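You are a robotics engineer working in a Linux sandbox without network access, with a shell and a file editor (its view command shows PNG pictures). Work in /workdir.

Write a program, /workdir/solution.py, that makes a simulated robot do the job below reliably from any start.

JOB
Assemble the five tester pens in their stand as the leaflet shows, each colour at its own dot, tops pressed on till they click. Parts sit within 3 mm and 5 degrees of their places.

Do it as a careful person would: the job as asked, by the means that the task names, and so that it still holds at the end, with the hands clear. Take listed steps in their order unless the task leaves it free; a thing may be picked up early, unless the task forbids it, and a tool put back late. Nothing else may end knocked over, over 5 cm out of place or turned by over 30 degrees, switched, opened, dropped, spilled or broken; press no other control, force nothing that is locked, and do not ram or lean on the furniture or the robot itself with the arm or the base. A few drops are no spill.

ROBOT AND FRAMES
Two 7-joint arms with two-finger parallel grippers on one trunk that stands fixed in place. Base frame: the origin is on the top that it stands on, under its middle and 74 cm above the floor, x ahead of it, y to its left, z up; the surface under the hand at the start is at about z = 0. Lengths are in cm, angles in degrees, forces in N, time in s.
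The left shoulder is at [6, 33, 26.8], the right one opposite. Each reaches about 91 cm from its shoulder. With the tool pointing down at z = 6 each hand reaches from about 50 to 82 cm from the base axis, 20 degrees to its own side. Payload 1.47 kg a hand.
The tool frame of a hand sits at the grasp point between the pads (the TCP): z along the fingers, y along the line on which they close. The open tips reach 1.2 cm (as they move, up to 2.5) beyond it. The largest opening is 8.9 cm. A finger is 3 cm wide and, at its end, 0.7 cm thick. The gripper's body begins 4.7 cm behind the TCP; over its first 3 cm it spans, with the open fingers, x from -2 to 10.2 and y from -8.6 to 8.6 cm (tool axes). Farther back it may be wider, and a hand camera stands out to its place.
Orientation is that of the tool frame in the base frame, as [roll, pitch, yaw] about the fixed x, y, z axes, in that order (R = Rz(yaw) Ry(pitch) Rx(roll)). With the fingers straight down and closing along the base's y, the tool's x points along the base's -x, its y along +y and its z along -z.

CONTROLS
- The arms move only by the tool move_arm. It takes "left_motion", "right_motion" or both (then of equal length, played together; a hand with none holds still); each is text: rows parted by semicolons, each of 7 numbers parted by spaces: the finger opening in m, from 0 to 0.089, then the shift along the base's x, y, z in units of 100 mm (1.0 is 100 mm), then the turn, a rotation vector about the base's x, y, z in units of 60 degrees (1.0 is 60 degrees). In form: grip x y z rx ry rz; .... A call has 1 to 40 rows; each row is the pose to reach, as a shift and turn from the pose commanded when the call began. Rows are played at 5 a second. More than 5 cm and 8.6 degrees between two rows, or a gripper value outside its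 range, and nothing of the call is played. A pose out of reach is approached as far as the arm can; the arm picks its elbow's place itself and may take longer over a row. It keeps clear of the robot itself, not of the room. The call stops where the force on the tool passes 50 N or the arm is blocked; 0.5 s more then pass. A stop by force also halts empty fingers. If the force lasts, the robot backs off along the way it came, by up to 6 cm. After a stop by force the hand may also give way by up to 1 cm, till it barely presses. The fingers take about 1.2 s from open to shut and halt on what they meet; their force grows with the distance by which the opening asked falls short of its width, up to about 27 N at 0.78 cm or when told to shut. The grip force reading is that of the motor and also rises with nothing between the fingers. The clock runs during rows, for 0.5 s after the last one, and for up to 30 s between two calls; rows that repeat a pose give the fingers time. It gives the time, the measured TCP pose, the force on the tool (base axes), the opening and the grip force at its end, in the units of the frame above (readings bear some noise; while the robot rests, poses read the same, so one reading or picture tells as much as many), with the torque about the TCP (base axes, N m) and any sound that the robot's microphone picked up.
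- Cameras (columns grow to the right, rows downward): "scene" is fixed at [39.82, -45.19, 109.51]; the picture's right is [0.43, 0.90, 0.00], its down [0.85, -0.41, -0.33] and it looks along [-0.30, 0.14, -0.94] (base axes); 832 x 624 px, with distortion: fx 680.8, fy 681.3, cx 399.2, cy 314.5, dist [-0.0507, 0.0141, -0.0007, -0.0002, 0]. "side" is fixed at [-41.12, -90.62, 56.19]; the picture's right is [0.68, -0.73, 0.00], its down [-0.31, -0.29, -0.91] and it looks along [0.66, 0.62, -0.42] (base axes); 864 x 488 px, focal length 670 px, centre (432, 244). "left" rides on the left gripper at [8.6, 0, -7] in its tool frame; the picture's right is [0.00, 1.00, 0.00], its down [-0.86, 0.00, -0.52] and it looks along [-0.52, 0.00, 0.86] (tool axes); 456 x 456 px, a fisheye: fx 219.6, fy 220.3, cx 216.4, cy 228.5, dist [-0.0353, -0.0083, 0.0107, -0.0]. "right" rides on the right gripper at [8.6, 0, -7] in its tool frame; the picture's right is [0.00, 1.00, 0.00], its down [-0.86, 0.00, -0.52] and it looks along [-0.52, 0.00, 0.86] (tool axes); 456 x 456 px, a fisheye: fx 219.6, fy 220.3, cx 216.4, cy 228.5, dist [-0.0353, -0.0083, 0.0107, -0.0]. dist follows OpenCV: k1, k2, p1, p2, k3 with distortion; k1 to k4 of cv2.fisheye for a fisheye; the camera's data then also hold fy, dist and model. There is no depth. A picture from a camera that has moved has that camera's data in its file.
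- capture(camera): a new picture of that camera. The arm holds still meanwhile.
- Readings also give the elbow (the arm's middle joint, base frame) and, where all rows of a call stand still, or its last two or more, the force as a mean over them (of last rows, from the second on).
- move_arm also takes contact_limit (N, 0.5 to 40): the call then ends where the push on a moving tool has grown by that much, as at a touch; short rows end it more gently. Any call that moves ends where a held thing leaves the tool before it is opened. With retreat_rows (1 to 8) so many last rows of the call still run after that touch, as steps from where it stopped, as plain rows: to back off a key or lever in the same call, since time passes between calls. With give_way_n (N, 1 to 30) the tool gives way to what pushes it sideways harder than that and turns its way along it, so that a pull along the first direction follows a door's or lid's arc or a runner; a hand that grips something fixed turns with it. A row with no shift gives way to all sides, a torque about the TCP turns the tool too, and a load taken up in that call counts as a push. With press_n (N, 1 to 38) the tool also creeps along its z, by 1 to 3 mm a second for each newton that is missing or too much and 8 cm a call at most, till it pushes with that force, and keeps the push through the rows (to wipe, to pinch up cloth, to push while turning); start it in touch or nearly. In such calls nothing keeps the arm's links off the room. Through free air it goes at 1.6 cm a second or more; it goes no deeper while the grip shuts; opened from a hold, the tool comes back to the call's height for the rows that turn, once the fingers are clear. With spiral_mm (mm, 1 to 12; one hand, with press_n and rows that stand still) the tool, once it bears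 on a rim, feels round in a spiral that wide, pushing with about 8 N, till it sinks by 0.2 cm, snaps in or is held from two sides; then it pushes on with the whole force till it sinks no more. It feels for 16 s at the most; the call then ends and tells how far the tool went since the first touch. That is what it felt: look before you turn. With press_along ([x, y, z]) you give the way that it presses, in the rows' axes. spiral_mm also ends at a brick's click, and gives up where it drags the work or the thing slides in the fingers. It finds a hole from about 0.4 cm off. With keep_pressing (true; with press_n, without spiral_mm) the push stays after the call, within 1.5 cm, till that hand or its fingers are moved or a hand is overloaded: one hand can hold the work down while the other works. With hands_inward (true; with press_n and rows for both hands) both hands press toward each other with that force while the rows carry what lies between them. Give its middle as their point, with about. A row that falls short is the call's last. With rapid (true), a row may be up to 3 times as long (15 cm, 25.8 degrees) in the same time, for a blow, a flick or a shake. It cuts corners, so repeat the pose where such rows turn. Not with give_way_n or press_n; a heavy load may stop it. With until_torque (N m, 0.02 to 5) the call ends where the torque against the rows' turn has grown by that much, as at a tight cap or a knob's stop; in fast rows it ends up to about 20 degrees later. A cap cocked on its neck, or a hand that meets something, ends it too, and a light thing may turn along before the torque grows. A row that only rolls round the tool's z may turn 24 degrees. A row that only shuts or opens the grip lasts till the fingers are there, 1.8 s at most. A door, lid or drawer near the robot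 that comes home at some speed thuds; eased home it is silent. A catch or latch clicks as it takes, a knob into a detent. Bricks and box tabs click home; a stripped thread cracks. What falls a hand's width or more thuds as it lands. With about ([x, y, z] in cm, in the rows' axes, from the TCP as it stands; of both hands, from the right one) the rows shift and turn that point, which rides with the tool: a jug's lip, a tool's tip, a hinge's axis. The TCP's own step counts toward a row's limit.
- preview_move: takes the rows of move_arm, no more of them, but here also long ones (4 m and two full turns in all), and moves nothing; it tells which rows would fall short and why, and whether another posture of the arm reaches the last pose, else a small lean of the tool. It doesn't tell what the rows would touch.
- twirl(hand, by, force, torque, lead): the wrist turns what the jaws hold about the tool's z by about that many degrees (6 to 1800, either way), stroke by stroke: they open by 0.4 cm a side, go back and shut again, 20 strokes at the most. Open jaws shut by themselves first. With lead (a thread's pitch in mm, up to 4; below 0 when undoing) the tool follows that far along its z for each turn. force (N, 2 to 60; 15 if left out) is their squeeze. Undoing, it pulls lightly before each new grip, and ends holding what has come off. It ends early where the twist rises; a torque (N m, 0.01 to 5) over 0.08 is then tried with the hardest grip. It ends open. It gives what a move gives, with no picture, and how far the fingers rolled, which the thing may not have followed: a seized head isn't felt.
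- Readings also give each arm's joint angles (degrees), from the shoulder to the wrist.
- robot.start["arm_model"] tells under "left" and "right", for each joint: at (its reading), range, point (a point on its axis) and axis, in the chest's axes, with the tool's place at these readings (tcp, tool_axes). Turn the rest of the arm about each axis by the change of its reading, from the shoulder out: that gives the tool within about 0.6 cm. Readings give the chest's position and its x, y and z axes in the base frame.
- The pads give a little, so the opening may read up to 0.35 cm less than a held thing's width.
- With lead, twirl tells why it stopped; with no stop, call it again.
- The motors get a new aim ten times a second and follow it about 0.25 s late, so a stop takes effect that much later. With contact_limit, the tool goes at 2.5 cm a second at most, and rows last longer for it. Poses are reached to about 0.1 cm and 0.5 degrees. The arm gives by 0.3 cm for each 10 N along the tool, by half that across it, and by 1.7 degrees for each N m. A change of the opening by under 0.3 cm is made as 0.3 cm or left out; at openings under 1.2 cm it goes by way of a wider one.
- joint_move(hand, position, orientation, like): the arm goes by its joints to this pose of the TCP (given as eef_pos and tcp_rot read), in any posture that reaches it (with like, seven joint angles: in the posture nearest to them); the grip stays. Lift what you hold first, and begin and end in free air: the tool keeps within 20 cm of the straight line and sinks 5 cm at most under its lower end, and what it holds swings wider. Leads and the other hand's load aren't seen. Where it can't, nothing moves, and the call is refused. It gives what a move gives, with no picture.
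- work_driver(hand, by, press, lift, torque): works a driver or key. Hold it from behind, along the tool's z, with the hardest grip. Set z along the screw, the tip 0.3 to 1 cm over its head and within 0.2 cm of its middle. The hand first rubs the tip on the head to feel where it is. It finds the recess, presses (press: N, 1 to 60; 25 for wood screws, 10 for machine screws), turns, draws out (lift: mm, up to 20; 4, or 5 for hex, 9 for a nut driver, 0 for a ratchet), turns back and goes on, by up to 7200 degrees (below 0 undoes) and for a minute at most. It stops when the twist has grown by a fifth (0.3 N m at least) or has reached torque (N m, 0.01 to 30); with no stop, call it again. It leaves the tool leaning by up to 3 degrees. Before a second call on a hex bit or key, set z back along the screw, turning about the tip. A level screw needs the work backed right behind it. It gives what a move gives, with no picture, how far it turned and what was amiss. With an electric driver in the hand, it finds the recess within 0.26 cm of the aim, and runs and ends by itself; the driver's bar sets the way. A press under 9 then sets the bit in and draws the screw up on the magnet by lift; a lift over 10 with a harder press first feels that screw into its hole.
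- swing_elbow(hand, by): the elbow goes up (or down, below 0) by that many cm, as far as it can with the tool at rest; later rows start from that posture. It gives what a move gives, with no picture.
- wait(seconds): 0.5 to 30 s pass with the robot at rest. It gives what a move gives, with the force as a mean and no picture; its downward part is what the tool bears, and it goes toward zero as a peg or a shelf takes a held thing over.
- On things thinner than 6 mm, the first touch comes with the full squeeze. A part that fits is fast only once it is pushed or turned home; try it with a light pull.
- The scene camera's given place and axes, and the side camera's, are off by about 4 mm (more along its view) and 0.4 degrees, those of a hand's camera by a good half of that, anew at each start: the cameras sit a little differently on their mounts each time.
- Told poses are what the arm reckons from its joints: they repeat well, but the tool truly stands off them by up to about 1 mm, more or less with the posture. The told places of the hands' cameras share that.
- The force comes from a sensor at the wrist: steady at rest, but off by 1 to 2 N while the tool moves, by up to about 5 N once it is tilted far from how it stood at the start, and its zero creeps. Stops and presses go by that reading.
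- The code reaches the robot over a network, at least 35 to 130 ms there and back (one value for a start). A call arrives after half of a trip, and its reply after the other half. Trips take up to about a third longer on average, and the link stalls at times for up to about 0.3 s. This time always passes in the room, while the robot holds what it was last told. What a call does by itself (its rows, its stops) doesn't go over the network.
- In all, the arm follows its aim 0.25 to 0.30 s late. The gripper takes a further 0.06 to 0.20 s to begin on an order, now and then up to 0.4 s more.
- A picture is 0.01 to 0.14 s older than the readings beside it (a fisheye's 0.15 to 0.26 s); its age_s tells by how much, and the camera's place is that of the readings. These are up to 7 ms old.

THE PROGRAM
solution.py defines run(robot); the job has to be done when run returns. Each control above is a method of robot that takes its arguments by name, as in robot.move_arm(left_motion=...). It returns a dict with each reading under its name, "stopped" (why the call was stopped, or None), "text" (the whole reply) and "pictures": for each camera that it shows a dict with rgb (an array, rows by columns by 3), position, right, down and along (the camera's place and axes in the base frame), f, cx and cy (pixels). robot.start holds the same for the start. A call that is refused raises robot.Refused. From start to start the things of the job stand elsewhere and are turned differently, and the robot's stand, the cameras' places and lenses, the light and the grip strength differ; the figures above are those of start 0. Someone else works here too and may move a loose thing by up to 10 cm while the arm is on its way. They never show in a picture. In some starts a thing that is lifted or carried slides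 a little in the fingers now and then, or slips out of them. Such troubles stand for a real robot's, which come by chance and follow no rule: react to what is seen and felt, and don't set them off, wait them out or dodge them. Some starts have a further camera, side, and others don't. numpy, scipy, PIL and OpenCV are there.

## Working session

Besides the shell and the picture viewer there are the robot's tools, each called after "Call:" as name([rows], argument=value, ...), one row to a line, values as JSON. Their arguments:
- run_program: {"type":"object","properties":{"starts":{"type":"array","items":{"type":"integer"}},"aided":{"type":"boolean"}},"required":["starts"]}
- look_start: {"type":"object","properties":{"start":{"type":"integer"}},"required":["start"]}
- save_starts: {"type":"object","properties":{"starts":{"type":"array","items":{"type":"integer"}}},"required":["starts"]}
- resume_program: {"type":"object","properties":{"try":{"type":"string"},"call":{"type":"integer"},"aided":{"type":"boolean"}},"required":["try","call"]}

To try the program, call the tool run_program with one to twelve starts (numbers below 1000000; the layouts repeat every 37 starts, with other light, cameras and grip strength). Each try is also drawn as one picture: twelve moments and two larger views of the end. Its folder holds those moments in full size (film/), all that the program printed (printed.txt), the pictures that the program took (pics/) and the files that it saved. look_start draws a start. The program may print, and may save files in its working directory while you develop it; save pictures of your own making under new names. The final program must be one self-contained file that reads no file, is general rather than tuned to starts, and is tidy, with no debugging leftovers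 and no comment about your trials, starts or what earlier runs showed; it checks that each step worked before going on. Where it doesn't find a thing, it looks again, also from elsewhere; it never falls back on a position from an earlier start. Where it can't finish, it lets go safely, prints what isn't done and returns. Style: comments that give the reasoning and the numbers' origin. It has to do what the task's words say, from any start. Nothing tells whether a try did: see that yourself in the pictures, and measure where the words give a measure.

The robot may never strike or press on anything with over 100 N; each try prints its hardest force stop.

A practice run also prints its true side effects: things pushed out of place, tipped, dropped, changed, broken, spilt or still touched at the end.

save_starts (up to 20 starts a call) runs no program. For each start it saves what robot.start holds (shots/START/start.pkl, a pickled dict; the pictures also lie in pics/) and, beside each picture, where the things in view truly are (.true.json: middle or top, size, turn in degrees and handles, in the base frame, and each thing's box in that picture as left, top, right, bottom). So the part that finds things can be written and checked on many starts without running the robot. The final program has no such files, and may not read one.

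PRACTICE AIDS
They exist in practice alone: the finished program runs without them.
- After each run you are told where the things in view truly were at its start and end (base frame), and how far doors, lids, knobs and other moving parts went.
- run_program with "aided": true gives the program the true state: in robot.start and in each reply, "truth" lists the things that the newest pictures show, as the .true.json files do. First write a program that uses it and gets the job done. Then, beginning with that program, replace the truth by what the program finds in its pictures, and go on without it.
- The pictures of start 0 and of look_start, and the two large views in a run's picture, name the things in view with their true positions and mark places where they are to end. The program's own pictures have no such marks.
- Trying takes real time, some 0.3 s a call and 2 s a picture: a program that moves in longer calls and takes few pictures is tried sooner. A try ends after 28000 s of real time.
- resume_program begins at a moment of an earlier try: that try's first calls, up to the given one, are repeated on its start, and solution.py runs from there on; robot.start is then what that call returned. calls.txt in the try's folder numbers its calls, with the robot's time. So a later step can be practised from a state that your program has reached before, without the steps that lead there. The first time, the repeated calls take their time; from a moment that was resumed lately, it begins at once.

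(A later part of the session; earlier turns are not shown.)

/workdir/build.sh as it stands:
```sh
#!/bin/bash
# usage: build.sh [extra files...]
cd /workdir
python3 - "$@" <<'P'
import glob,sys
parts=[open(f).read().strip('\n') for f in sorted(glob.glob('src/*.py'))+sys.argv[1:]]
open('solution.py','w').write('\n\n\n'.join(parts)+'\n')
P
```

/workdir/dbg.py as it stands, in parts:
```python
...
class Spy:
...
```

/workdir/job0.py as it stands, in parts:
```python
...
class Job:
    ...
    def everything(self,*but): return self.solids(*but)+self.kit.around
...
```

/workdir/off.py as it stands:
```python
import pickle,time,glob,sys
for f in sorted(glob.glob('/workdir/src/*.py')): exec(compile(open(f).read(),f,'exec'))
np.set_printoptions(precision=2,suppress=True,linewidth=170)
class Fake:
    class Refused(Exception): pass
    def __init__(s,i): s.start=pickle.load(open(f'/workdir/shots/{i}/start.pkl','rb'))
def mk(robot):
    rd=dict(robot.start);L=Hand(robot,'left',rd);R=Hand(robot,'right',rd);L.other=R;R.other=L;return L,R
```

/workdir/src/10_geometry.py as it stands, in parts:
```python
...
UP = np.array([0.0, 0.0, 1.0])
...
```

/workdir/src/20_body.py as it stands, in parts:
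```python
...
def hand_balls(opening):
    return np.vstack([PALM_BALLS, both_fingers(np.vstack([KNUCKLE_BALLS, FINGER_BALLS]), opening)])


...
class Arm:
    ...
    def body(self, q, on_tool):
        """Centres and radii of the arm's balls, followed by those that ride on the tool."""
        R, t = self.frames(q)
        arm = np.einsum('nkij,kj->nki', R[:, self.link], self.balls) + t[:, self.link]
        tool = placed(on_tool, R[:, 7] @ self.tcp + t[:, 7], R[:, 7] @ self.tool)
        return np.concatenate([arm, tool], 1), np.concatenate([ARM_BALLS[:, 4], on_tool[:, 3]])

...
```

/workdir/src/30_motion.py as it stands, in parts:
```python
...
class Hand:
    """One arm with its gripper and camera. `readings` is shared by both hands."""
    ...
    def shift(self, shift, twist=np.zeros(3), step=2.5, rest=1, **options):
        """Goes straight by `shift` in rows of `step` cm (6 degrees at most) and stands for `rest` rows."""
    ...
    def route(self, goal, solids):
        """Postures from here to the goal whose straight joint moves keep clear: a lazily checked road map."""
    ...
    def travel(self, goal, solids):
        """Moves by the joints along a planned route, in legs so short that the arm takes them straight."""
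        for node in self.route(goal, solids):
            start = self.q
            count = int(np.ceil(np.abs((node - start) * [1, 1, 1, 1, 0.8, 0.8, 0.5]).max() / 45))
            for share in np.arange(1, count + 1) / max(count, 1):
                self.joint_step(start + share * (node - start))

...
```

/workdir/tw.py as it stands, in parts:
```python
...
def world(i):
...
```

View /workdir/runs/020_start7/film.png

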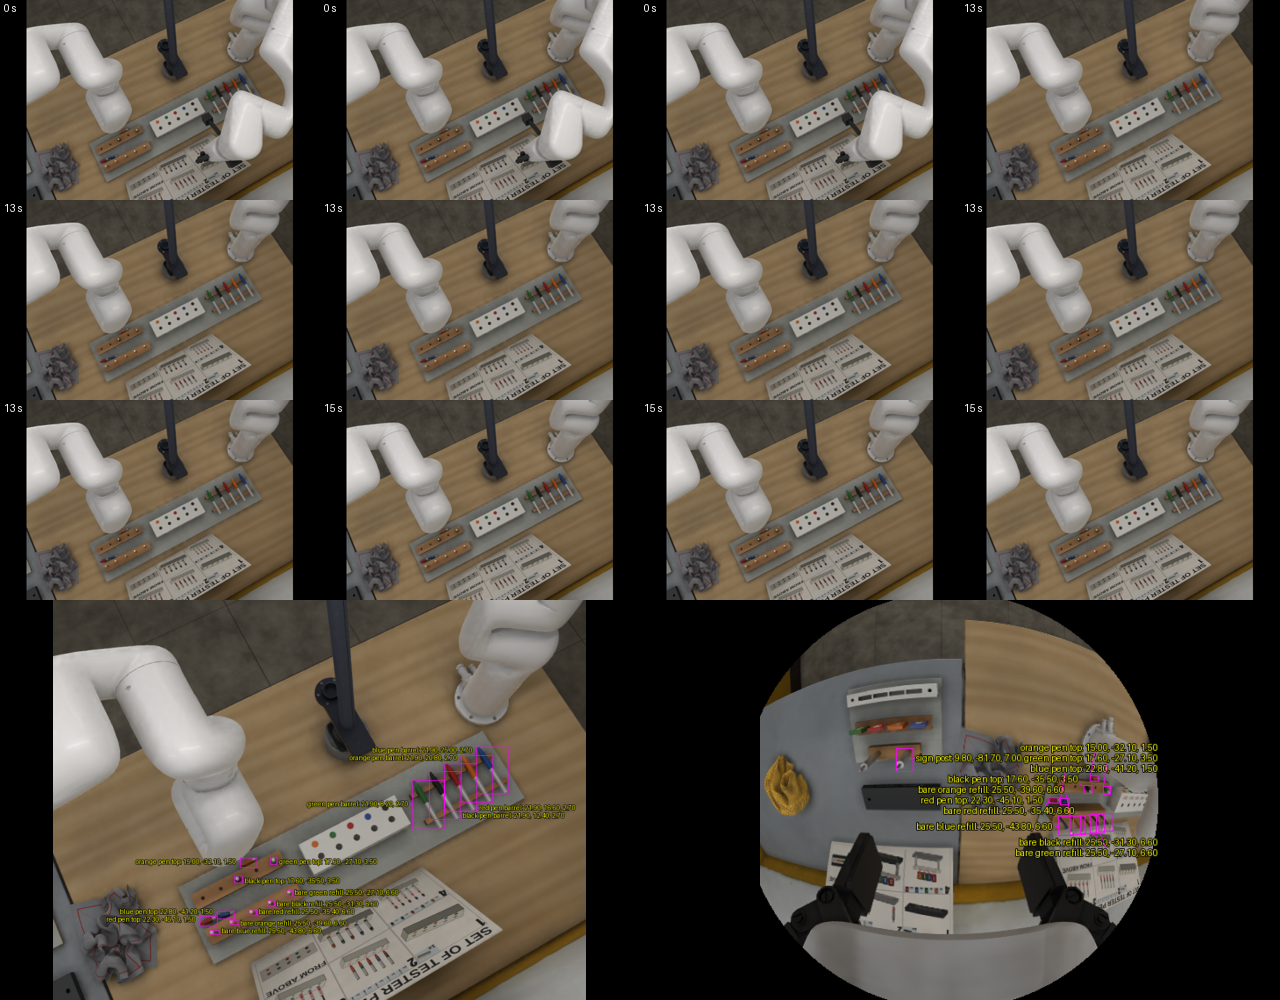

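```bash
cd /workdir && python3 -c "
import cv2,numpy as np,glob
ims=[cv2.resize(cv2.imread('shots/%d/pics/000_side.png'%s),(640,362)) for s in (7,28,0,33)]
cv2.imwrite('v/a.png',np.vstack([np.hstack(ims[:2]),np.hstack(ims[2:])]))"; cat runs/020_start7/calls.txt; cat runs/020_start0/calls.txt; ls runs/020_start7 runs/020_start7/pics
```

```text
1 1.1 s move_arm
2 12.8 s joint_move
3 14.5 s joint_move
1 1.4 s move_arm
2 13.6 s joint_move
3 15.2 s joint_move
runs/020_start7:
calls.txt
film
film.png
log.pkl
pics
printed.txt
solution.py

runs/020_start7/pics:
000_left.json
000_left.png
000_right.json
000_right.png
000_scene.json
000_scene.png
000_side.json
000_side.png
```

View /workdir/v/a.png

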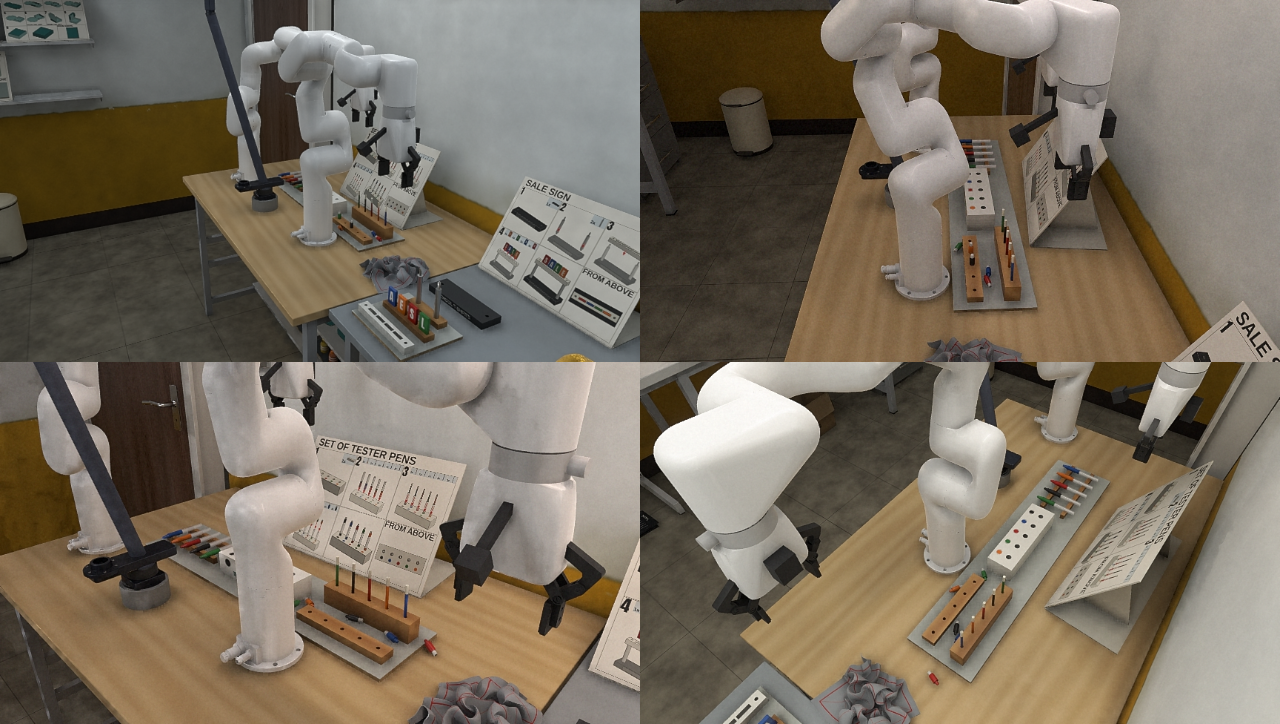

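```bash
cd /workdir && cp exp.py exp_collect.py && cat > exp.py <<'E'
def run(robot):
    r=Spy(robot,True);job=Job(r);L,Rh=job.hands;S=job.kit.S;A=np.array
    print(L.q,L.position)
    try:
        for h in job.hands:
            if h.position[2]<33: h.shift((33-h.position[2])*UP)
        print(L.route(Hand.REST,job.everything()));L.random=np.random.default_rng(0)
        L.travel(Hand.REST,job.everything())
    except Trouble as e: print('TROUBLE',e,L.readings['text'][:1500])
    r.capture(camera='side');r.capture(camera='left')
E
./build.sh dbg.py aid.py job0.py exp.py
```

```text
(no output)
```

Call:
run_program(starts=[7], aided=true)

```text
start 7: the program ran to its end; ended at 26 s after 5 calls; force stops 0; side effects: none; picture: runs/021_start7/film.png
truly, at the start (base frame, cm): black pen barrel middle [21.9, 12.4, 2.7], turned -90.0 degrees; bare black refill middle [25.5, -31.3, 6.6], turned -90.0 degrees; blue pen barrel middle [21.9, 25.0, 2.7], turned -90.0 degrees; bare blue refill middle [25.5, -43.8, 6.6], turned -90.0 degrees; red pen barrel middle [21.9, 16.6, 2.7], turned -90.0 degrees; bare red refill middle [25.5, -35.4, 6.6], turned -90.0 degrees; green pen barrel middle [21.9, 8.2, 2.7], turned -90.0 degrees; bare green refill middle [25.5, -27.1, 6.6], turned -90.0 degrees; orange pen barrel middle [21.9, 20.8, 2.7], turned -90.0 degrees; bare orange refill middle [25.5, -39.6, 6.6], turned -90.0 degrees; black pen top middle [17.6, -35.5, 3.5], turned -90.0 degrees; blue pen top middle [22.8, -41.2, 1.5], turned -15.0 degrees; red pen top middle [22.3, -45.1, 1.5], turned -5.0 degrees; green pen top middle [17.6, -27.1, 3.5], turned -90.0 degrees; orange pen top middle [15.0, -32.1, 1.5], turned -4.0 degrees; tester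 pen leaflet middle [43.4, -20.0, 13.3], turned -89.0 degrees
truly, at the end (base frame, cm): black pen barrel middle [21.9, 12.4, 2.7], turned -90.0 degrees; bare black refill middle [25.5, -31.3, 6.6], turned -90.0 degrees; blue pen barrel middle [21.9, 25.0, 2.7], turned -90.0 degrees; bare blue refill middle [25.5, -43.8, 6.6], turned -90.0 degrees; red pen barrel middle [21.9, 16.6, 2.7], turned -90.0 degrees; bare red refill middle [25.5, -35.4, 6.6], turned -90.0 degrees; green pen barrel middle [21.9, 8.2, 2.7], turned -90.0 degrees; bare green refill middle [25.5, -27.1, 6.6], turned -90.0 degrees; orange pen barrel middle [21.9, 20.8, 2.7], turned -90.0 degrees; bare orange refill middle [25.5, -39.6, 6.6], turned -90.0 degrees; black pen top middle [17.6, -35.5, 3.5], turned -90.0 degrees; blue pen top middle [22.8, -41.2, 1.5], turned -15.0 degrees; red pen top middle [22.3, -45.1, 1.5], turned -5.0 degrees; green pen top middle [17.6, -27.1, 3.5], turned -90.0 degrees; orange pen top middle [15.0, -32.1, 1.5], turned -4.0 degrees; sign post middle [9.8, -81.7, 7.0], turned -90.0 degrees
[  46.8    7.6    4.7   93.9   -0.6   78.5 -128.4] [38.45 -7.28 31.28]
  #1 move l [38.45, -7.32, 33.0] [-180.0, 0.0, -180.0] F [0.1, 0.0, -0.1] w 8.88 q [47, 8, 5, 91, -1, 81, -128]   
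[array([ 38.93,  -8.44, -25.5 ,  71.85,  10.28, 116.25, -89.97]), array([ 36.92,  -4.15, -65.58,  83.12,   7.46, 110.57, -61.87]), array([  85.,   15., -160.,  115.,    0.,   80.,   90.])]
  #2 join l [40.33, 21.67, 54.31] [-179.8, -12.8, -108.5] F [0.1, -0.2, 0.1] w 8.88 q [36, -8, -23, 72, 11, 116, -90] dq 3  
  #3 join l [42.04, 45.16, 45.15] [165.3, -6.7, -44.0] F [0.3, -0.2, 0.0] w 8.88 q [36, -9, -56, 84, 6, 111, -62] dq 10  ['the left wrist leant on something, up to 48 N', 'hardest press of base, trunk or arm so far: 42 N', 'stops so far: 1', 'stopped (left hand): the arm was blocked (hand on something outside); the commanded pose is now the measured one']
TROUBLE the left arm did not arrive time_s: 25.4
left_eef_pos: [42.04, 45.16, 45.15]
left_tcp_rot: [165.3, -6.7, -44.0]
left_force: [0.3, -0.2, 0.0]
left_moment: [0.02, 0.05, -0.02]
left_width: 8.88
left_grasp_force: 0.1
left_joint angles: [36.1, -8.8, -55.5, 84.2, 5.8, 110.8, -61.7]
left_elbow: [7.29, 37.41, 56.2]
right_eef_pos: [6.93, -72.99, 34.52]
right_tcp_rot: [179.9, 0.0, 180.0]
right_force: [-0.3, -0.2, 0.2]
right_moment: [0.03, -0.04, 0.01]
right_width: 8.88
right_grasp_force: 0.1
right_joint angles: [-87.3, -15.1, -1.2, 113.4, -0.3, 81.8, 91.6]
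right_elbow: [5.79, -30.39, 56.5]
the left wrist leant on something, up to 48 N
chest position: [-0.01, 0.01, 26.8]
chest axes: [[1.0, 0.0, 0.0], [0.0, 1.0, 0.0], [0.0, 0.0, 1.0]]
hardest press of base, trunk or arm so far: 42 N
stops so far: 1
stopped (left hand): the arm was blocked (hand on something outside); the commanded pose is now the measured one
```

```bash
cd /workdir && python3 - <<'E'
from off import *
L,R=mk(Fake(7))
q=np.array([36.1, -8.8, -55.5, 84.2, 5.8, 110.8, -61.7])
c,r=L.arm.body(q,hand_balls(8.9));c=c[0]
k=np.argsort(-(c[:,0]+r))[:6];print(np.column_stack([c[k],r[k]]))
k=np.argsort(-(c[:,1]+r))[:3];print(np.column_stack([c[k],r[k]]))
for i in range(37):
    L,R=mk(Fake(i));m=0
    for h in(L,R):
        c,r=h.arm.body(h.q,hand_balls(8.9));m=max(m,(c[0][:,0]+r).max())
    from tw import world
    print(i,round(world(i)[0]),round(m-world(i)[0]),end=' | ')
import cv2,glob
a=cv2.imread(sorted(glob.glob('runs/021_start7/pics/*side.png'))[-1]);b=cv2.imread(sorted(glob.glob('runs/021_start7/pics/*left.png'))[-1])
cv2.imwrite('v/a.png',np.hstack([a[:456,200:864],b]))
E
```

```text
[[49.45 40.91 54.16  2.6 ]
 [48.35 52.28 48.45  1.4 ]
 [44.58 52.31 71.34  4.5 ]
 [47.38 44.   56.74  1.3 ]
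 [47.33 51.09 47.63  1.2 ]
 [44.02 50.74 65.57  4.3 ]]
[[35.17 55.63 68.68  4.2 ]
 [30.37 54.36 67.62  3.2 ]
 [44.58 52.31 71.34  4.5 ]]
0 21 24 | 1 31 22 | 2 21 25 | 3 31 14 | 4 31 16 | 5 26 20 | 6 31 14 | 7 21 24 | 8 21 31 | 9 21 25 | 10 21 31 | 11 26 20 | 12 26 27 | 13 31 14 | 14 31 16 | 15 26 26 | 16 21 24 | 17 21 32 | 18 26 19 | 19 21 32 | 20 26 27 | 21 21 18 | 22 31 15 | 23 21 24 | 24 21 24 | 25 21 25 | 26 26 20 | 27 26 20 | 28 21 24 | 29 31 20 | 30 26 13 | 31 21 26 | 32 21 26 | 33 21 25 | 34 21 35 | 35 21 30 | 36 26 19 | 
```

View /workdir/v/a.png

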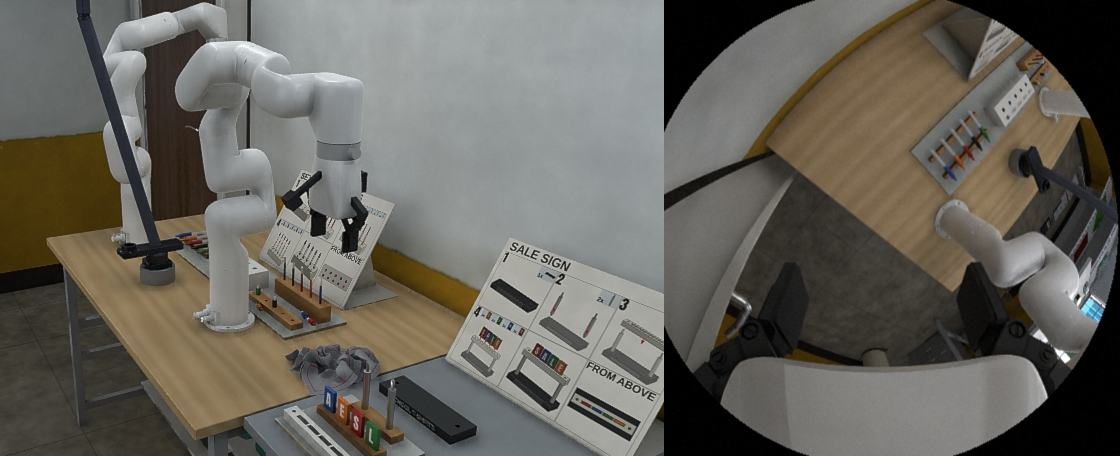

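```bash
cd /workdir && cat build.sh && wc -l src/*.py *.py && cat src/00_head.py src/10_geometry.py src/20_body.py
```

```text
#!/bin/bash
# usage: build.sh [extra files...]
cd /workdir
python3 - "$@" <<'P'
import glob,sys
parts=[open(f).read().strip('\n') for f in sorted(glob.glob('src/*.py'))+sys.argv[1:]]
open('solution.py','w').write('\n\n\n'.join(parts)+'\n')
P
    8 src/00_head.py
   61 src/10_geometry.py
  128 src/20_body.py
  182 src/30_motion.py
   36 src/40_parts.py
   81 src/50_holds.py
   29 aid.py
   30 dbg.py
   10 exp.py
   23 exp_collect.py
  117 job0.py
   13 k0.py
   52 kin0.py
   45 lib0.py
    8 off.py
    1 saved.py
  700 solution.py
   16 t1.py
   15 t2.py
   25 t3.py
   20 t4.py
   25 t5.py
   22 t6.py
   61 t7.py
    7 truth.py
   22 tw.py
 1737 total
import itertools

import cv2
import numpy as np
from scipy import ndimage
from scipy.optimize import least_squares
from scipy.sparse.csgraph import dijkstra
from scipy.spatial.transform import Rotation
# ---------------------------------------------------------------- geometry

UP = np.array([0.0, 0.0, 1.0])


def unit(v):
    v = np.asarray(v, float)
    return v / np.maximum(np.linalg.norm(v, axis=-1, keepdims=True), 1e-12)


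def turn(axis, degrees):
    return Rotation.from_rotvec(unit(axis) * np.radians(degrees)).as_matrix()


def heading(degrees):
    return np.array([np.cos(np.radians(degrees)), np.sin(np.radians(degrees)), 0.0])


def tool_axes(z, x):
    """The tool's orientation with the fingers along z and the camera's side toward x."""
    z = unit(z)
    x = unit(np.asarray(x, float) - z * np.dot(x, z))
    return np.column_stack([x, np.cross(z, x), z])


def angle_between(Ra, Rb):
    return np.degrees(Rotation.from_matrix(Ra @ Rb.T).magnitude())


class Box:
    def __init__(self, centre, axes, size):
        self.centre, self.axes, self.half = np.asarray(centre, float), axes, np.asarray(size, float) / 2

    def distance(self, points):
        d = np.abs((points - self.centre) @ self.axes) - self.half
        outside = np.maximum(d, 0)
        return np.sqrt(np.einsum('...i,...i', outside, outside)) + np.minimum(d.max(-1), 0)


class Rod:
    """A cylinder with flat ends from a to b."""

    def __init__(self, a, b, radius):
        a, b = np.asarray(a, float), np.asarray(b, float)
        self.centre, self.axis, self.radius = (a + b) / 2, unit(b - a), radius
        self.half = np.linalg.norm(b - a) / 2

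    def distance(self, points):
        d = points - self.centre
        s = d @ self.axis
        across = np.sqrt(np.maximum(np.einsum('...i,...i', d, d) - s * s, 0)) - self.radius
        along = np.abs(s) - self.half
        return np.hypot(np.maximum(across, 0), np.maximum(along, 0)) + np.minimum(np.maximum(across, along), 0)


def clearance(solids, points, radii):
    """The least gap between the solids and each set of balls (sets x balls x 3)."""
    gap = np.full(points.shape[:-1], 99.0)
    for solid in solids:
        gap = np.minimum(gap, solid.distance(points))
    return (gap - radii).min(-1)
# ---------------------------------------------------------------- the robot's body

# Balls that cover the right arm, fitted to its outline in the cameras; the left arm is its mirror image.
# Each row: link, place from the shoulder with all joints at zero, radius.
ARM_BALLS = np.array([
    (0, 0, 0, -24, 5.5), (0, 0, 0, -18, 4.8), (0, 0, 0, -12, 5.0),
    (1, 0, 0, -6, 5.2), (1, 0, -2.5, 0, 5.5), (1, 0, 3, 0, 5.5),
    (2, 0, 7.5, 0, 5.2), (2, 0, 7.5, 6, 4.8), (2, 0, 3.5, 12, 5.2), (2, 0, -2, 12, 5.2), (2, 0, 0, 17, 5.0),
    (3, 0, 0, 22, 5.0), (3, 5.25, 2.5, 29.3, 5.0), (3, 5.25, -2.5, 29.3, 5.0),
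    (4, 5.25, -7, 29.3, 4.6), (4, 2, -7.5, 34, 4.2), (4, -2.5, -7, 38, 4.5), (4, -2.5, 0, 38, 4.8),
    (4, -2.5, 0, 44, 4.6),
    (5, -2.5, 0, 49, 4.6), (5, -2.5, -4, 54, 3.6), (5, -2.5, -7, 58.5, 3.2), (5, -2.5, -6.5, 63.55, 4.2),
    (6, -2.5, -1, 63.55, 4.4), (6, -2.5, 4, 63.55, 4.4), (6, -10.1, 0, 61, 4.5), (6, -10.1, 0, 67, 4.3),
    (7, -10.1, 0, 72, 4.2)])
# The gripper's housing, its connector box, and the camera on its bracket (tool frame: x, y, z, radius).
PALM_BALLS = np.array([
    (0, 0, -6.7, 2.3), (0, 3.2, -6.7, 2.3), (0, -3.2, -6.7, 2.3), (0, 2.3, -10, 3.4), (0, -2.3, -10, 3.4),
    (0, 0, -13.5, 4.3), (-4.2, 1, -10, 2.3), (-4.2, -1, -10, 2.3), (6, 0, -11.3, 1.3), (9.3, 0, -8.2, 2.6)])
# One finger: x, distance outward from its pad, z from its tip, radius. The last 1.2 cm are 0.7 cm thick,
# the rest 1.35 cm. Bare points let the corners come within a millimetre of the work.
FINGER_POINTS = np.array(
    [(x, out, z, 0) for x in np.linspace(-1.5, 1.5, 7) for out in (0, 0.7) for z in (0, -0.6, -1.2)]
    + [(x, out, z, 0) for x in np.linspace(-1.5, 1.5, 5) for out in (0, 1.35) for z in (-1.2, -2.1, -3.0, -3.9)])
KNUCKLE_BALLS = np.array([(0.5, 0.9, -5.0, 1.05), (-0.5, 0.9, -5.0, 1.05), (0, 2.6, -5.6, 1.2), (0, 3.9, -6.8, 1.4)])
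FINGER_BALLS = np.array([(x, 0.55, z, 0.95) for x in (-0.8, 0.8) for z in (-0.7, -2.1, -3.5)])
# The camera mast between the arms, with the bracket at its foot and the head on top.
MAST = [Box([1, 0, 6.5], np.eye(3), [19, 11, 13]), Rod([0, 0, 10], [-20, 0, 75], 2.5),
        Box([-14, 0, 78], np.eye(3), [16, 24, 14])]
CAMERA_PLACE = np.array([8.6, 0.0, -7.0])


def finger_reach(opening):
    """How far the tips stand beyond the TCP: they swing on 5.5 cm links, from 2.5 cm to 1.2 cm when open."""
    return np.sqrt(5.5 ** 2 - (opening / 2 - 0.9) ** 2) - 3.0


def both_fingers(shape, opening):
    """The points of both fingers in the tool frame, for one opening or for each of several."""
    one = shape + np.stack(np.broadcast_arrays(0, opening / 2, finger_reach(opening), 0), -1)[..., None, :]
    return np.concatenate([one, one * [1, -1, 1, 1]], -2)


def hand_balls(opening):
    return np.vstack([PALM_BALLS, both_fingers(np.vstack([KNUCKLE_BALLS, FINGER_BALLS]), opening)])


def placed(points, positions, orientations):
    """Points of the tool frame in the base frame, for each of several tool poses."""
    return points[..., :3] @ np.swapaxes(orientations, -1, -2) + positions[..., None, :]


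class Arm:
    """Kinematics of one arm, for many postures at once (rows of seven joint angles)."""

    def __init__(self, model, chest):
        R, t, points, axes = np.eye(3), np.zeros(3), [], []
        for axis, point, at in zip(model['axis'], model['point'], model['at']):
            points.append(R @ point + t)
            axes.append(R @ unit(axis))
            back = turn(axis, -at)
            R, t = R @ back, t + R @ (point - back @ point)
        self.points, self.axes = np.array(points) + chest, np.array(axes)
        self.tcp = R @ model['tcp'] + t + chest
        self.tool = Rotation.from_matrix(R @ np.transpose(model['tool_axes'])).as_matrix()
        self.low, self.high = np.transpose(model['range'])
        self.cross = np.array([np.cross(np.eye(3), axis) for axis in self.axes])
        self.mirror = np.sign(self.axes[0, 2])
        self.link = ARM_BALLS[:, 0].astype(int)
        self.balls = self.points[0] + ARM_BALLS[:, 1:4] * [1, self.mirror, 1]

    def frames(self, q):
        q = np.radians(np.atleast_2d(q))[..., None, None]
        steps = np.eye(3) + np.sin(q) * self.cross + (1 - np.cos(q)) * (self.cross @ self.cross)
        R, t = np.empty((len(q), 8, 3, 3)), np.zeros((len(q), 8, 3))
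        R[:, 0] = np.eye(3)
        for i, point in enumerate(self.points):
            R[:, i + 1] = R[:, i] @ steps[:, i]
            t[:, i + 1] = t[:, i] + R[:, i] @ point - R[:, i + 1] @ point
        return R, t

    def pose(self, q):
        R, t = self.frames(q)
        return R[:, 7] @ self.tcp + t[:, 7], R[:, 7] @ self.tool

    def jacobian(self, q):
        """Also the pose. A radian of turn is weighed as 20 cm, the length of the hand."""
        R, t = self.frames(q)
        position = R[:, 7] @ self.tcp + t[:, 7]
        axes = np.einsum('nkij,kj->nki', R[:, :7], self.axes)
        points = np.einsum('nkij,kj->nki', R[:, :7], self.points) + t[:, :7]
        J = np.concatenate([np.cross(axes, position[:, None] - points), 20 * axes], 2)
        return J, position, R[:, 7] @ self.tool

    def solve(self, positions, orientations, q, steps=30):
        """Damped least squares from the postures q. Gives the postures and which of them reach their pose."""
        q = np.array(np.atleast_2d(q), float)
        for _ in range(steps):
            J, position, R = self.jacobian(q)
            twist = Rotation.from_matrix(orientations @ np.swapaxes(R, 1, 2)).as_rotvec()
            error = np.hstack([positions - position, 20 * twist])
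            if np.abs(error).max() < 0.01:
                break
            step = np.degrees(J @ np.linalg.solve(np.swapaxes(J, 1, 2) @ J + np.eye(6), error[..., None]))[..., 0]
            step *= np.minimum(1, 25 / np.maximum(np.abs(step).max(1), 1e-9))[:, None]
            q = np.clip(q + step, self.low, self.high)
        return q, np.linalg.norm(error, axis=1) < 0.06

    def slack(self, q):
        """Degrees left to the nearest joint limit."""
        return np.minimum(q - self.low, self.high - q).min(-1)

    def agility(self, q):
        """The least speed of the tool per joint speed (cm a radian); it goes to zero at a singular posture."""
        J = self.jacobian(q)[0]
        return np.sqrt(np.maximum(np.linalg.eigvalsh(np.swapaxes(J, 1, 2) @ J)[:, 0], 0))

    def body(self, q, on_tool):
        """Centres and radii of the arm's balls, followed by those that ride on the tool."""
        R, t = self.frames(q)
        arm = np.einsum('nkij,kj->nki', R[:, self.link], self.balls) + t[:, self.link]
        tool = placed(on_tool, R[:, 7] @ self.tcp + t[:, 7], R[:, 7] @ self.tool)
        return np.concatenate([arm, tool], 1), np.concatenate([ARM_BALLS[:, 4], on_tool[:, 3]])

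    def own_gap(self, centres, radii):
        """The least gap between links of this arm that can fold against each other."""
        link = np.concatenate([self.link, np.full(len(radii) - len(self.link), 8)])
        i, j = np.nonzero((link[:, None] <= 2) & (link >= 5) | (link[:, None] <= 4) & (link == 8))
        return (np.linalg.norm(centres[:, i] - centres[:, j], axis=-1) - radii[i] - radii[j]).min(-1)
```

```bash
cd /workdir && cat src/30_motion.py src/40_parts.py src/50_holds.py
```

```text
# ---------------------------------------------------------------- moving

class Trouble(Exception):
    """A step did not work out; the caller may look again and retry."""


class Balls:
    def __init__(self, centres, radii):
        self.centres, self.radii = centres, radii

    def distance(self, points):
        squared = (np.einsum('...i,...i', points, points)[..., None] - 2 * points @ self.centres.T
                   + np.einsum('ki,ki->k', self.centres, self.centres))
        return (np.sqrt(np.maximum(squared, 0)) - self.radii).min(-1)


class Hand:
    """One arm with its gripper and camera. `readings` is shared by both hands."""

    # Resting posture: folded to its own side, with the shoulder's bulge turned to the back, which leaves
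    # the other hand room right in front of this arm's foot.
    REST = np.array([85.0, 15.0, -160.0, 115.0, 0.0, 80.0, 90.0])

    def __init__(self, robot, side, readings):
        self.robot, self.side, self.readings = robot, side, readings
        self.arm = Arm(robot.start['arm_model'][side], np.array(robot.start['chest position']))
        self.opening = min(readings[side + '_width'], 8.9)
        self.load = np.zeros((0, 4))
        self.other = None
        self.random = np.random.default_rng(0)

    position = property(lambda self: np.array(self.readings[self.side + '_eef_pos']))
    R = property(lambda self: Rotation.from_euler('xyz', self.readings[self.side + '_tcp_rot'], True).as_matrix())
    q = property(lambda self: np.array(self.readings[self.side + '_joint angles']))
    width = property(lambda self: self.readings[self.side + '_width'])
    force = property(lambda self: np.array(self.readings[self.side + '_force']))

    def shape(self):
        """Balls that cover the gripper and what it carries."""
        return np.vstack([hand_balls(max(self.opening, self.width)), self.load])

    def as_solid(self, q):
        centres, radii = self.arm.body(q, hand_balls(self.opening))
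        return Balls(centres[0], radii)

    def gaps(self, q, on_tool, solids, other_q=None):
        """The least gap to the things around, the mast, the other arm and itself, for each posture."""
        centres, radii = self.arm.body(q, on_tool)
        other = self.other.as_solid(self.other.q if other_q is None else other_q)
        free = np.count_nonzero(self.arm.link <= 1)
        around = clearance(solids + MAST + [other], centres[:, free:], radii[free:])
        return np.minimum(around, self.arm.own_gap(centres, radii))

    def shift(self, shift, twist=np.zeros(3), step=2.5, rest=1, **options):
        """Goes straight by `shift` in rows of `step` cm (6 degrees at most) and stands for `rest` rows."""
        count = int(np.clip(np.ceil(max(np.linalg.norm(shift) / step, np.linalg.norm(twist) / 6)), 1, 40 - rest))
        shares = np.minimum(np.arange(1, count + rest + 1) / count, 1)
        rows = '; '.join(' '.join('%.5f' % v for v in [self.opening / 100, *(shift * s / 10), *(twist * s / 60)])
                         for s in shares)
        reply = self.robot.move_arm(**{self.side + '_motion': rows}, **options)
        self.readings.update(reply)
        return reply

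    def reach(self, position, R, **options):
        """A straight move through free air, which has to arrive."""
        twist = Rotation.from_matrix(R @ self.R.T).as_rotvec(degrees=True)
        reply = self.shift(position - self.position, twist * (np.linalg.norm(twist) > 0.3), **options)
        if reply['stopped'] or np.linalg.norm(self.position - position) > 0.5 or angle_between(self.R, R) > 2.5:
            raise Trouble('the %s hand was stopped short' % self.side)

    def aim(self, point, target):
        """Brings a point of the tool frame to the target. Joint friction leaves each move about 0.05 cm off,
        so smaller errors are not worth a further move."""
        for _ in range(3):
            error = target - self.position - self.R @ point
            if np.linalg.norm(error[:2]) < 0.06 and abs(error[2]) < 0.15:
                break
            self.shift(error * (1 if np.linalg.norm(error) > 0.2 else 0.8), step=1.5)

    def set_opening(self, opening):
        if abs(opening - self.opening) > 0.05:
            self.opening = opening
            self.shift(np.zeros(3), rest=3)

    def route(self, goal, solids):
        """Postures from here to the goal whose straight joint moves keep clear: a lazily checked road map."""
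        start, shape = self.q, self.shape()
        need = min(2.5, self.gaps(np.array([start, goal]), shape, solids).min() - 0.3)
        weight = np.array([1.5, 1.5, 1, 1.2, 0.6, 0.6, 0.4])

        def fit(q):
            tcp = self.arm.pose(q)[0]
            return (self.gaps(q, shape, solids) > need) & (self.arm.slack(q) > -0.5) & (tcp[:, 0] > -15)

        def passable(a, b):
            count = int(np.abs((b - a) * weight).sum() / 3) + 2
            return fit(a + np.linspace(0, 1, count + 2)[1:-1, None] * (b - a)).all()

        if passable(start, goal):
            return [goal]
        for spread, count in ((12, 60), (35, 150), (70, 300)):
            share = np.clip(self.random.uniform(-0.3, 1.3, (3 * count, 1)), 0, 1)
            noise = self.random.normal(0, spread, (3 * count, 7)) * self.random.uniform(0.2, 1, (3 * count, 1))
            nodes = np.clip(start + share * (goal - start) + noise, self.arm.low + 5, self.arm.high - 5)
            nodes = np.vstack([start, goal, nodes[self.gaps(nodes, shape, solids) > need + 1][:count]])
            # Each stop costs as much as 25 degrees, so few long legs are preferred.
            cost = np.linalg.norm((nodes[:, None] - nodes) * weight, axis=-1)
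            cost = cost * (1 + cost / 400) + 25
            cost[0, 1] = cost[1, 0] = np.inf
            passed = set()
            for _ in range(3 * count):
                before = dijkstra(cost, indices=0, return_predecessors=True)[1]
                if before[1] < 0:
                    break
                path = [1]
                while path[-1] != 0:
                    path.append(before[path[-1]])
                for a, b in zip(path, path[1:]):
                    if (a, b) not in passed and not passable(nodes[a], nodes[b]):
                        cost[a, b] = cost[b, a] = np.inf
                        break
                    passed.add((a, b))
                else:
                    return list(nodes[path[-2::-1]])
        raise Trouble('no free way for the %s arm' % self.side)

    def travel(self, goal, solids):
        """Moves by the joints along a planned route, in legs so short that the arm takes them straight."""
        for node in self.route(goal, solids):
            start = self.q
            count = int(np.ceil(np.abs((node - start) * [1, 1, 1, 1, 0.8, 0.8, 0.5]).max() / 45))
            for share in np.arange(1, count + 1) / max(count, 1):
                self.joint_step(start + share * (node - start))

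    def joint_step(self, q, halvings=2):
        position, R = (v[0] for v in self.arm.pose(q))
        try:
            reply = self.robot.joint_move(hand=self.side, position=position.tolist(), like=q.tolist(),
                                          orientation=Rotation.from_matrix(R).as_euler('xyz', True).tolist())
        except self.robot.Refused:
            if not halvings:
                raise Trouble('the %s arm refused a joint move' % self.side)
            self.joint_step((self.q + q) / 2, halvings - 1)
            self.joint_step(q, halvings - 1)
            return
        self.readings.update(reply)
        if reply['stopped'] or np.abs(self.q - q).max() > 20:
            raise Trouble('the %s arm did not arrive' % self.side)

    def postures(self, stations, R, on_tool, solids, other_q=None, seeds=10):
        """Postures for several tool poses, each to be taken through its stations (poses x stations x 3).

        Gives for each pose and seed the posture at the first station and a cost (inf where it won't do).
        Room to the joint limits matters: near one the controller throws the elbow about to get further.
        """
        arm, count = self.arm, len(R)
        stations, R = np.repeat(stations, seeds, 0), np.repeat(R, seeds, 0)
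        wrist = stations[:, -1] - 25 * R[:, :, 2] - arm.points[0]
        bearing = arm.mirror * np.degrees(np.arctan2(wrist[:, 1], wrist[:, 0]))
        q = self.random.normal([0, -10, 0, 125, 0, 60, 0], [30, 20, 0, 15, 60, 35, 110], (len(R), 7))
        q[:, 2] = -q[:, 0]
        q[:, 0] += bearing
        q[::seeds] = self.q
        q, cost = np.clip(q, arm.low + 10, arm.high - 10), np.zeros(len(R))
        live = np.arange(len(R))
        for k in range(stations.shape[1] - 1, -1, -1):
            last = k == stations.shape[1] - 1
            found, reached = arm.solve(stations[live, k], R[live], q[live], 30 if last else 8)
            good = reached & (arm.slack(found) > 4) & (last | (np.abs(found - q[live]).max(1) < 35))
            live, found = live[good], found[good]
            if not len(live):
                break
            gap, agility = self.gaps(found, on_tool, solids, other_q), arm.agility(found)
            strain = (np.maximum(0, 1 - arm.slack(found) / 25) ** 2 * 3 + np.maximum(0, 1 - gap / 5) ** 2 * 3
                      + np.maximum(0, 1 - agility / 8) ** 2 * 3 + np.maximum(0, np.abs(found[:, 1]) - 60) / 60)
            q[live], cost[live] = found, np.maximum(cost[live], strain)
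            live = live[(gap > 0.8) & (agility > 2)]
            if not len(live):
                break
        result = np.full(len(R), np.inf)
        result[live] = cost[live]
        return q.reshape(count, seeds, 7), result.reshape(count, seeds)
# ---------------------------------------------------------------- the parts

COLOURS = ('black', 'blue', 'red', 'green', 'orange')
# Each part as cylinders (from, to, radius) along its axis, counted from the end that points down in the pen.
SHAPES = {'barrel': ((0, 1.85, 0.45), (1.85, 11.8, 0.6)),
          'refill': ((0, 9.0, 0.25), (9.0, 10.5, 0.3)),
          'top': ((0, 0.8, 0.33), (0.8, 2.8, 0.65), (2.8, 3.6, 0.43))}


class Part:
    def __init__(self, kind, colour, tip, axis):
        self.kind, self.colour, self.tip, self.axis = kind, colour, np.asarray(tip, float), unit(axis)
        self.length, self.radius = SHAPES[kind][-1][1], max(r for _, _, r in SHAPES[kind])

    name = property(lambda self: '%s %s' % (self.colour, self.kind))
    centre = property(lambda self: self.at(self.length / 2))
    upright = property(lambda self: self.axis[2] > 0.9)

    def at(self, along):
        return self.tip + np.multiply.outer(along, self.axis)

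    def placed(self, tip, axis):
        return Part(self.kind, self.colour, tip, axis)

    def in_tool(self, position, R):
        return self.placed((self.tip - position) @ R, self.axis @ R)

    def in_room(self, position, R):
        return self.placed(position + R @ self.tip, R @ self.axis)

    def solids(self):
        return [Rod(self.at(a), self.at(b), r) for a, b, r in SHAPES[self.kind]]

    def balls(self):
        along = np.linspace(0.3, self.length - 0.3, int(self.length) + 2)
        return np.column_stack([self.at(along), np.full(len(along), self.radius + 0.1)])
# ---------------------------------------------------------------- ways to hold a part

# Holds with the pads on the part's sides, from which it can be fitted. The fingers lean from square to its axis
# (0 degrees) toward its upper end (90); their leading corner lies `along` the axis and `depth` past it. A lying
# part has to be stood up, and a lean near 45 shares that quarter turn between taking and fitting.
# Each row: lean, along, depth, cost (how much less sure it is than the best).
SQUARE = {('barrel', False): ((40, 6.9, 1.1, 0), (50, 6.7, 1.1, 0.2), (30, 7.3, 1.0, 0.1), (40, 11.3, 1.2, 0.5),
                              (40, 7.0, 0.48, 2), (25, 7.4, 0.48, 2), (10, 7.7, 0.48, 2)),
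          ('barrel', True): ((90, 9.6, 1.5, 0), (70, 10.0, 1.1, 0.5), (50, 10.6, 1.1, 1)),
          ('refill', False): ((30, 10.2, 0.22, 0), (15, 10.4, 0.22, 0), (0, 11.5, 0.22, 0)),
          ('refill', True): ((90, 9.1, 1.5, 0), (70, 9.5, 1.0, 0.7), (50, 9.9, 0.9, 1.5)),
          ('top', False): ((30, 2.5, 0.55, 0), (38, 2.3, 0.55, 0.2), (45, 2.3, 0.55, 0.5), (22, 2.8, 0.55, 0.2),
                           (0, 3.9, 0.55, 0.3)),
          ('top', True): ((90, 1.4, 1.5, 0), (75, 1.9, 1.1, 0.5), (60, 2.4, 1.1, 1))}
# Gaps below the first figure rule a pose out; the second covers what seeing and moving are commonly off by.
LEAST_GAP, GOOD_GAP = 0.1, 0.4


class Hold:
    """A tool pose at a part, with the opening to come with and the least one that the fingers will close to."""

    def __init__(self, part, position, R, opening, width, cost):
        self.position, self.R, self.opening, self.width, self.cost = position, R, opening, width, cost
        self.part = part.in_tool(position, R)
        self.kind = None


def square_holds(part):
    width = 2 * part.radius
    if part.upright:
        normals = [unit(np.cross(part.axis, heading(a))) for a in range(0, 360, 15)]
    else:
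        normals = [unit(UP - part.axis * part.axis[2])]
    holds = []
    for (lean, along, depth, cost), flip in itertools.product(SQUARE[part.kind, part.upright], (1, -1)):
        c, s = np.cos(np.radians(lean)), np.sin(np.radians(lean))
        for normal in normals:
            R = tool_axes(-c * normal - s * part.axis, flip * (c * part.axis - s * normal))
            position = part.at(along) - depth * normal - R @ [1.5 * flip, 0, finger_reach(width)]
            holds.append(Hold(part, position, R, width + 1.0, width, cost))
            holds[-1].kind = lean, depth, flip
    return holds


def gripper_gaps(positions, R, openings, widths, solids):
    """The least gap from the gripper to the solids, as it comes down from above and closes, for each pose."""
    finger = np.vstack([FINGER_POINTS, KNUCKLE_BALLS])
    tips = finger[finger[:, 2] == 0]
    palm = PALM_BALLS + [0, 0, 0, 0.4]
    gaps, live = np.full(len(R), 9.0), np.arange(len(R))
    for shape, opening, rise in ((tips, openings, 0), (tips, widths, 0), (palm, None, 0), (finger, openings, 0),
                                 (finger, widths, 0), (finger, openings, 1.5), (finger, openings, 4), (palm, None, 4)):
        balls = shape if opening is None else both_fingers(shape, opening[live])
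        points = placed(balls, positions[live] + rise * UP, R[live])
        middle = points.mean((0, 1))
        span = np.linalg.norm(points - middle, axis=-1).max() + balls[..., 3].max()
        near = [solid for solid in solids if solid.distance(middle) < span + 1]
        gaps[live] = np.minimum(gaps[live], clearance(near, points, balls[..., 3]))
        live = live[gaps[live] > LEAST_GAP]
        if not len(live):
            break
    return gaps


def clear_holds(holds, solids):
    """Those of the holds that keep clear of the solids, the narrow ones at a higher cost, best first."""
    if not holds:
        return []
    columns = (np.array([getattr(hold, name) for hold in holds]) for name in ('position', 'R', 'opening', 'width'))
    gaps = gripper_gaps(*columns, solids)
    for hold, gap in zip(holds, gaps):
        hold.cost += 8 * max(0, GOOD_GAP - gap) + 0.5 * max(0, 1 - gap)
    return sorted((hold for hold, gap in zip(holds, gaps) if gap > LEAST_GAP), key=lambda hold: hold.cost)


def standing_holds(held, tip, width):
    """Tool poses that stand the held part (tool frame) upright with its tip there, one for each 15 degrees."""
    part = held.placed(tip, UP)
    own = tool_axes(held.axis, [0, 1, 0])
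    turns = [tool_axes(UP, heading(a)) @ own.T for a in range(0, 360, 15)]
    return [Hold(part, tip - R @ held.tip, R, width + 0.8, width, 0) for R in turns]
```

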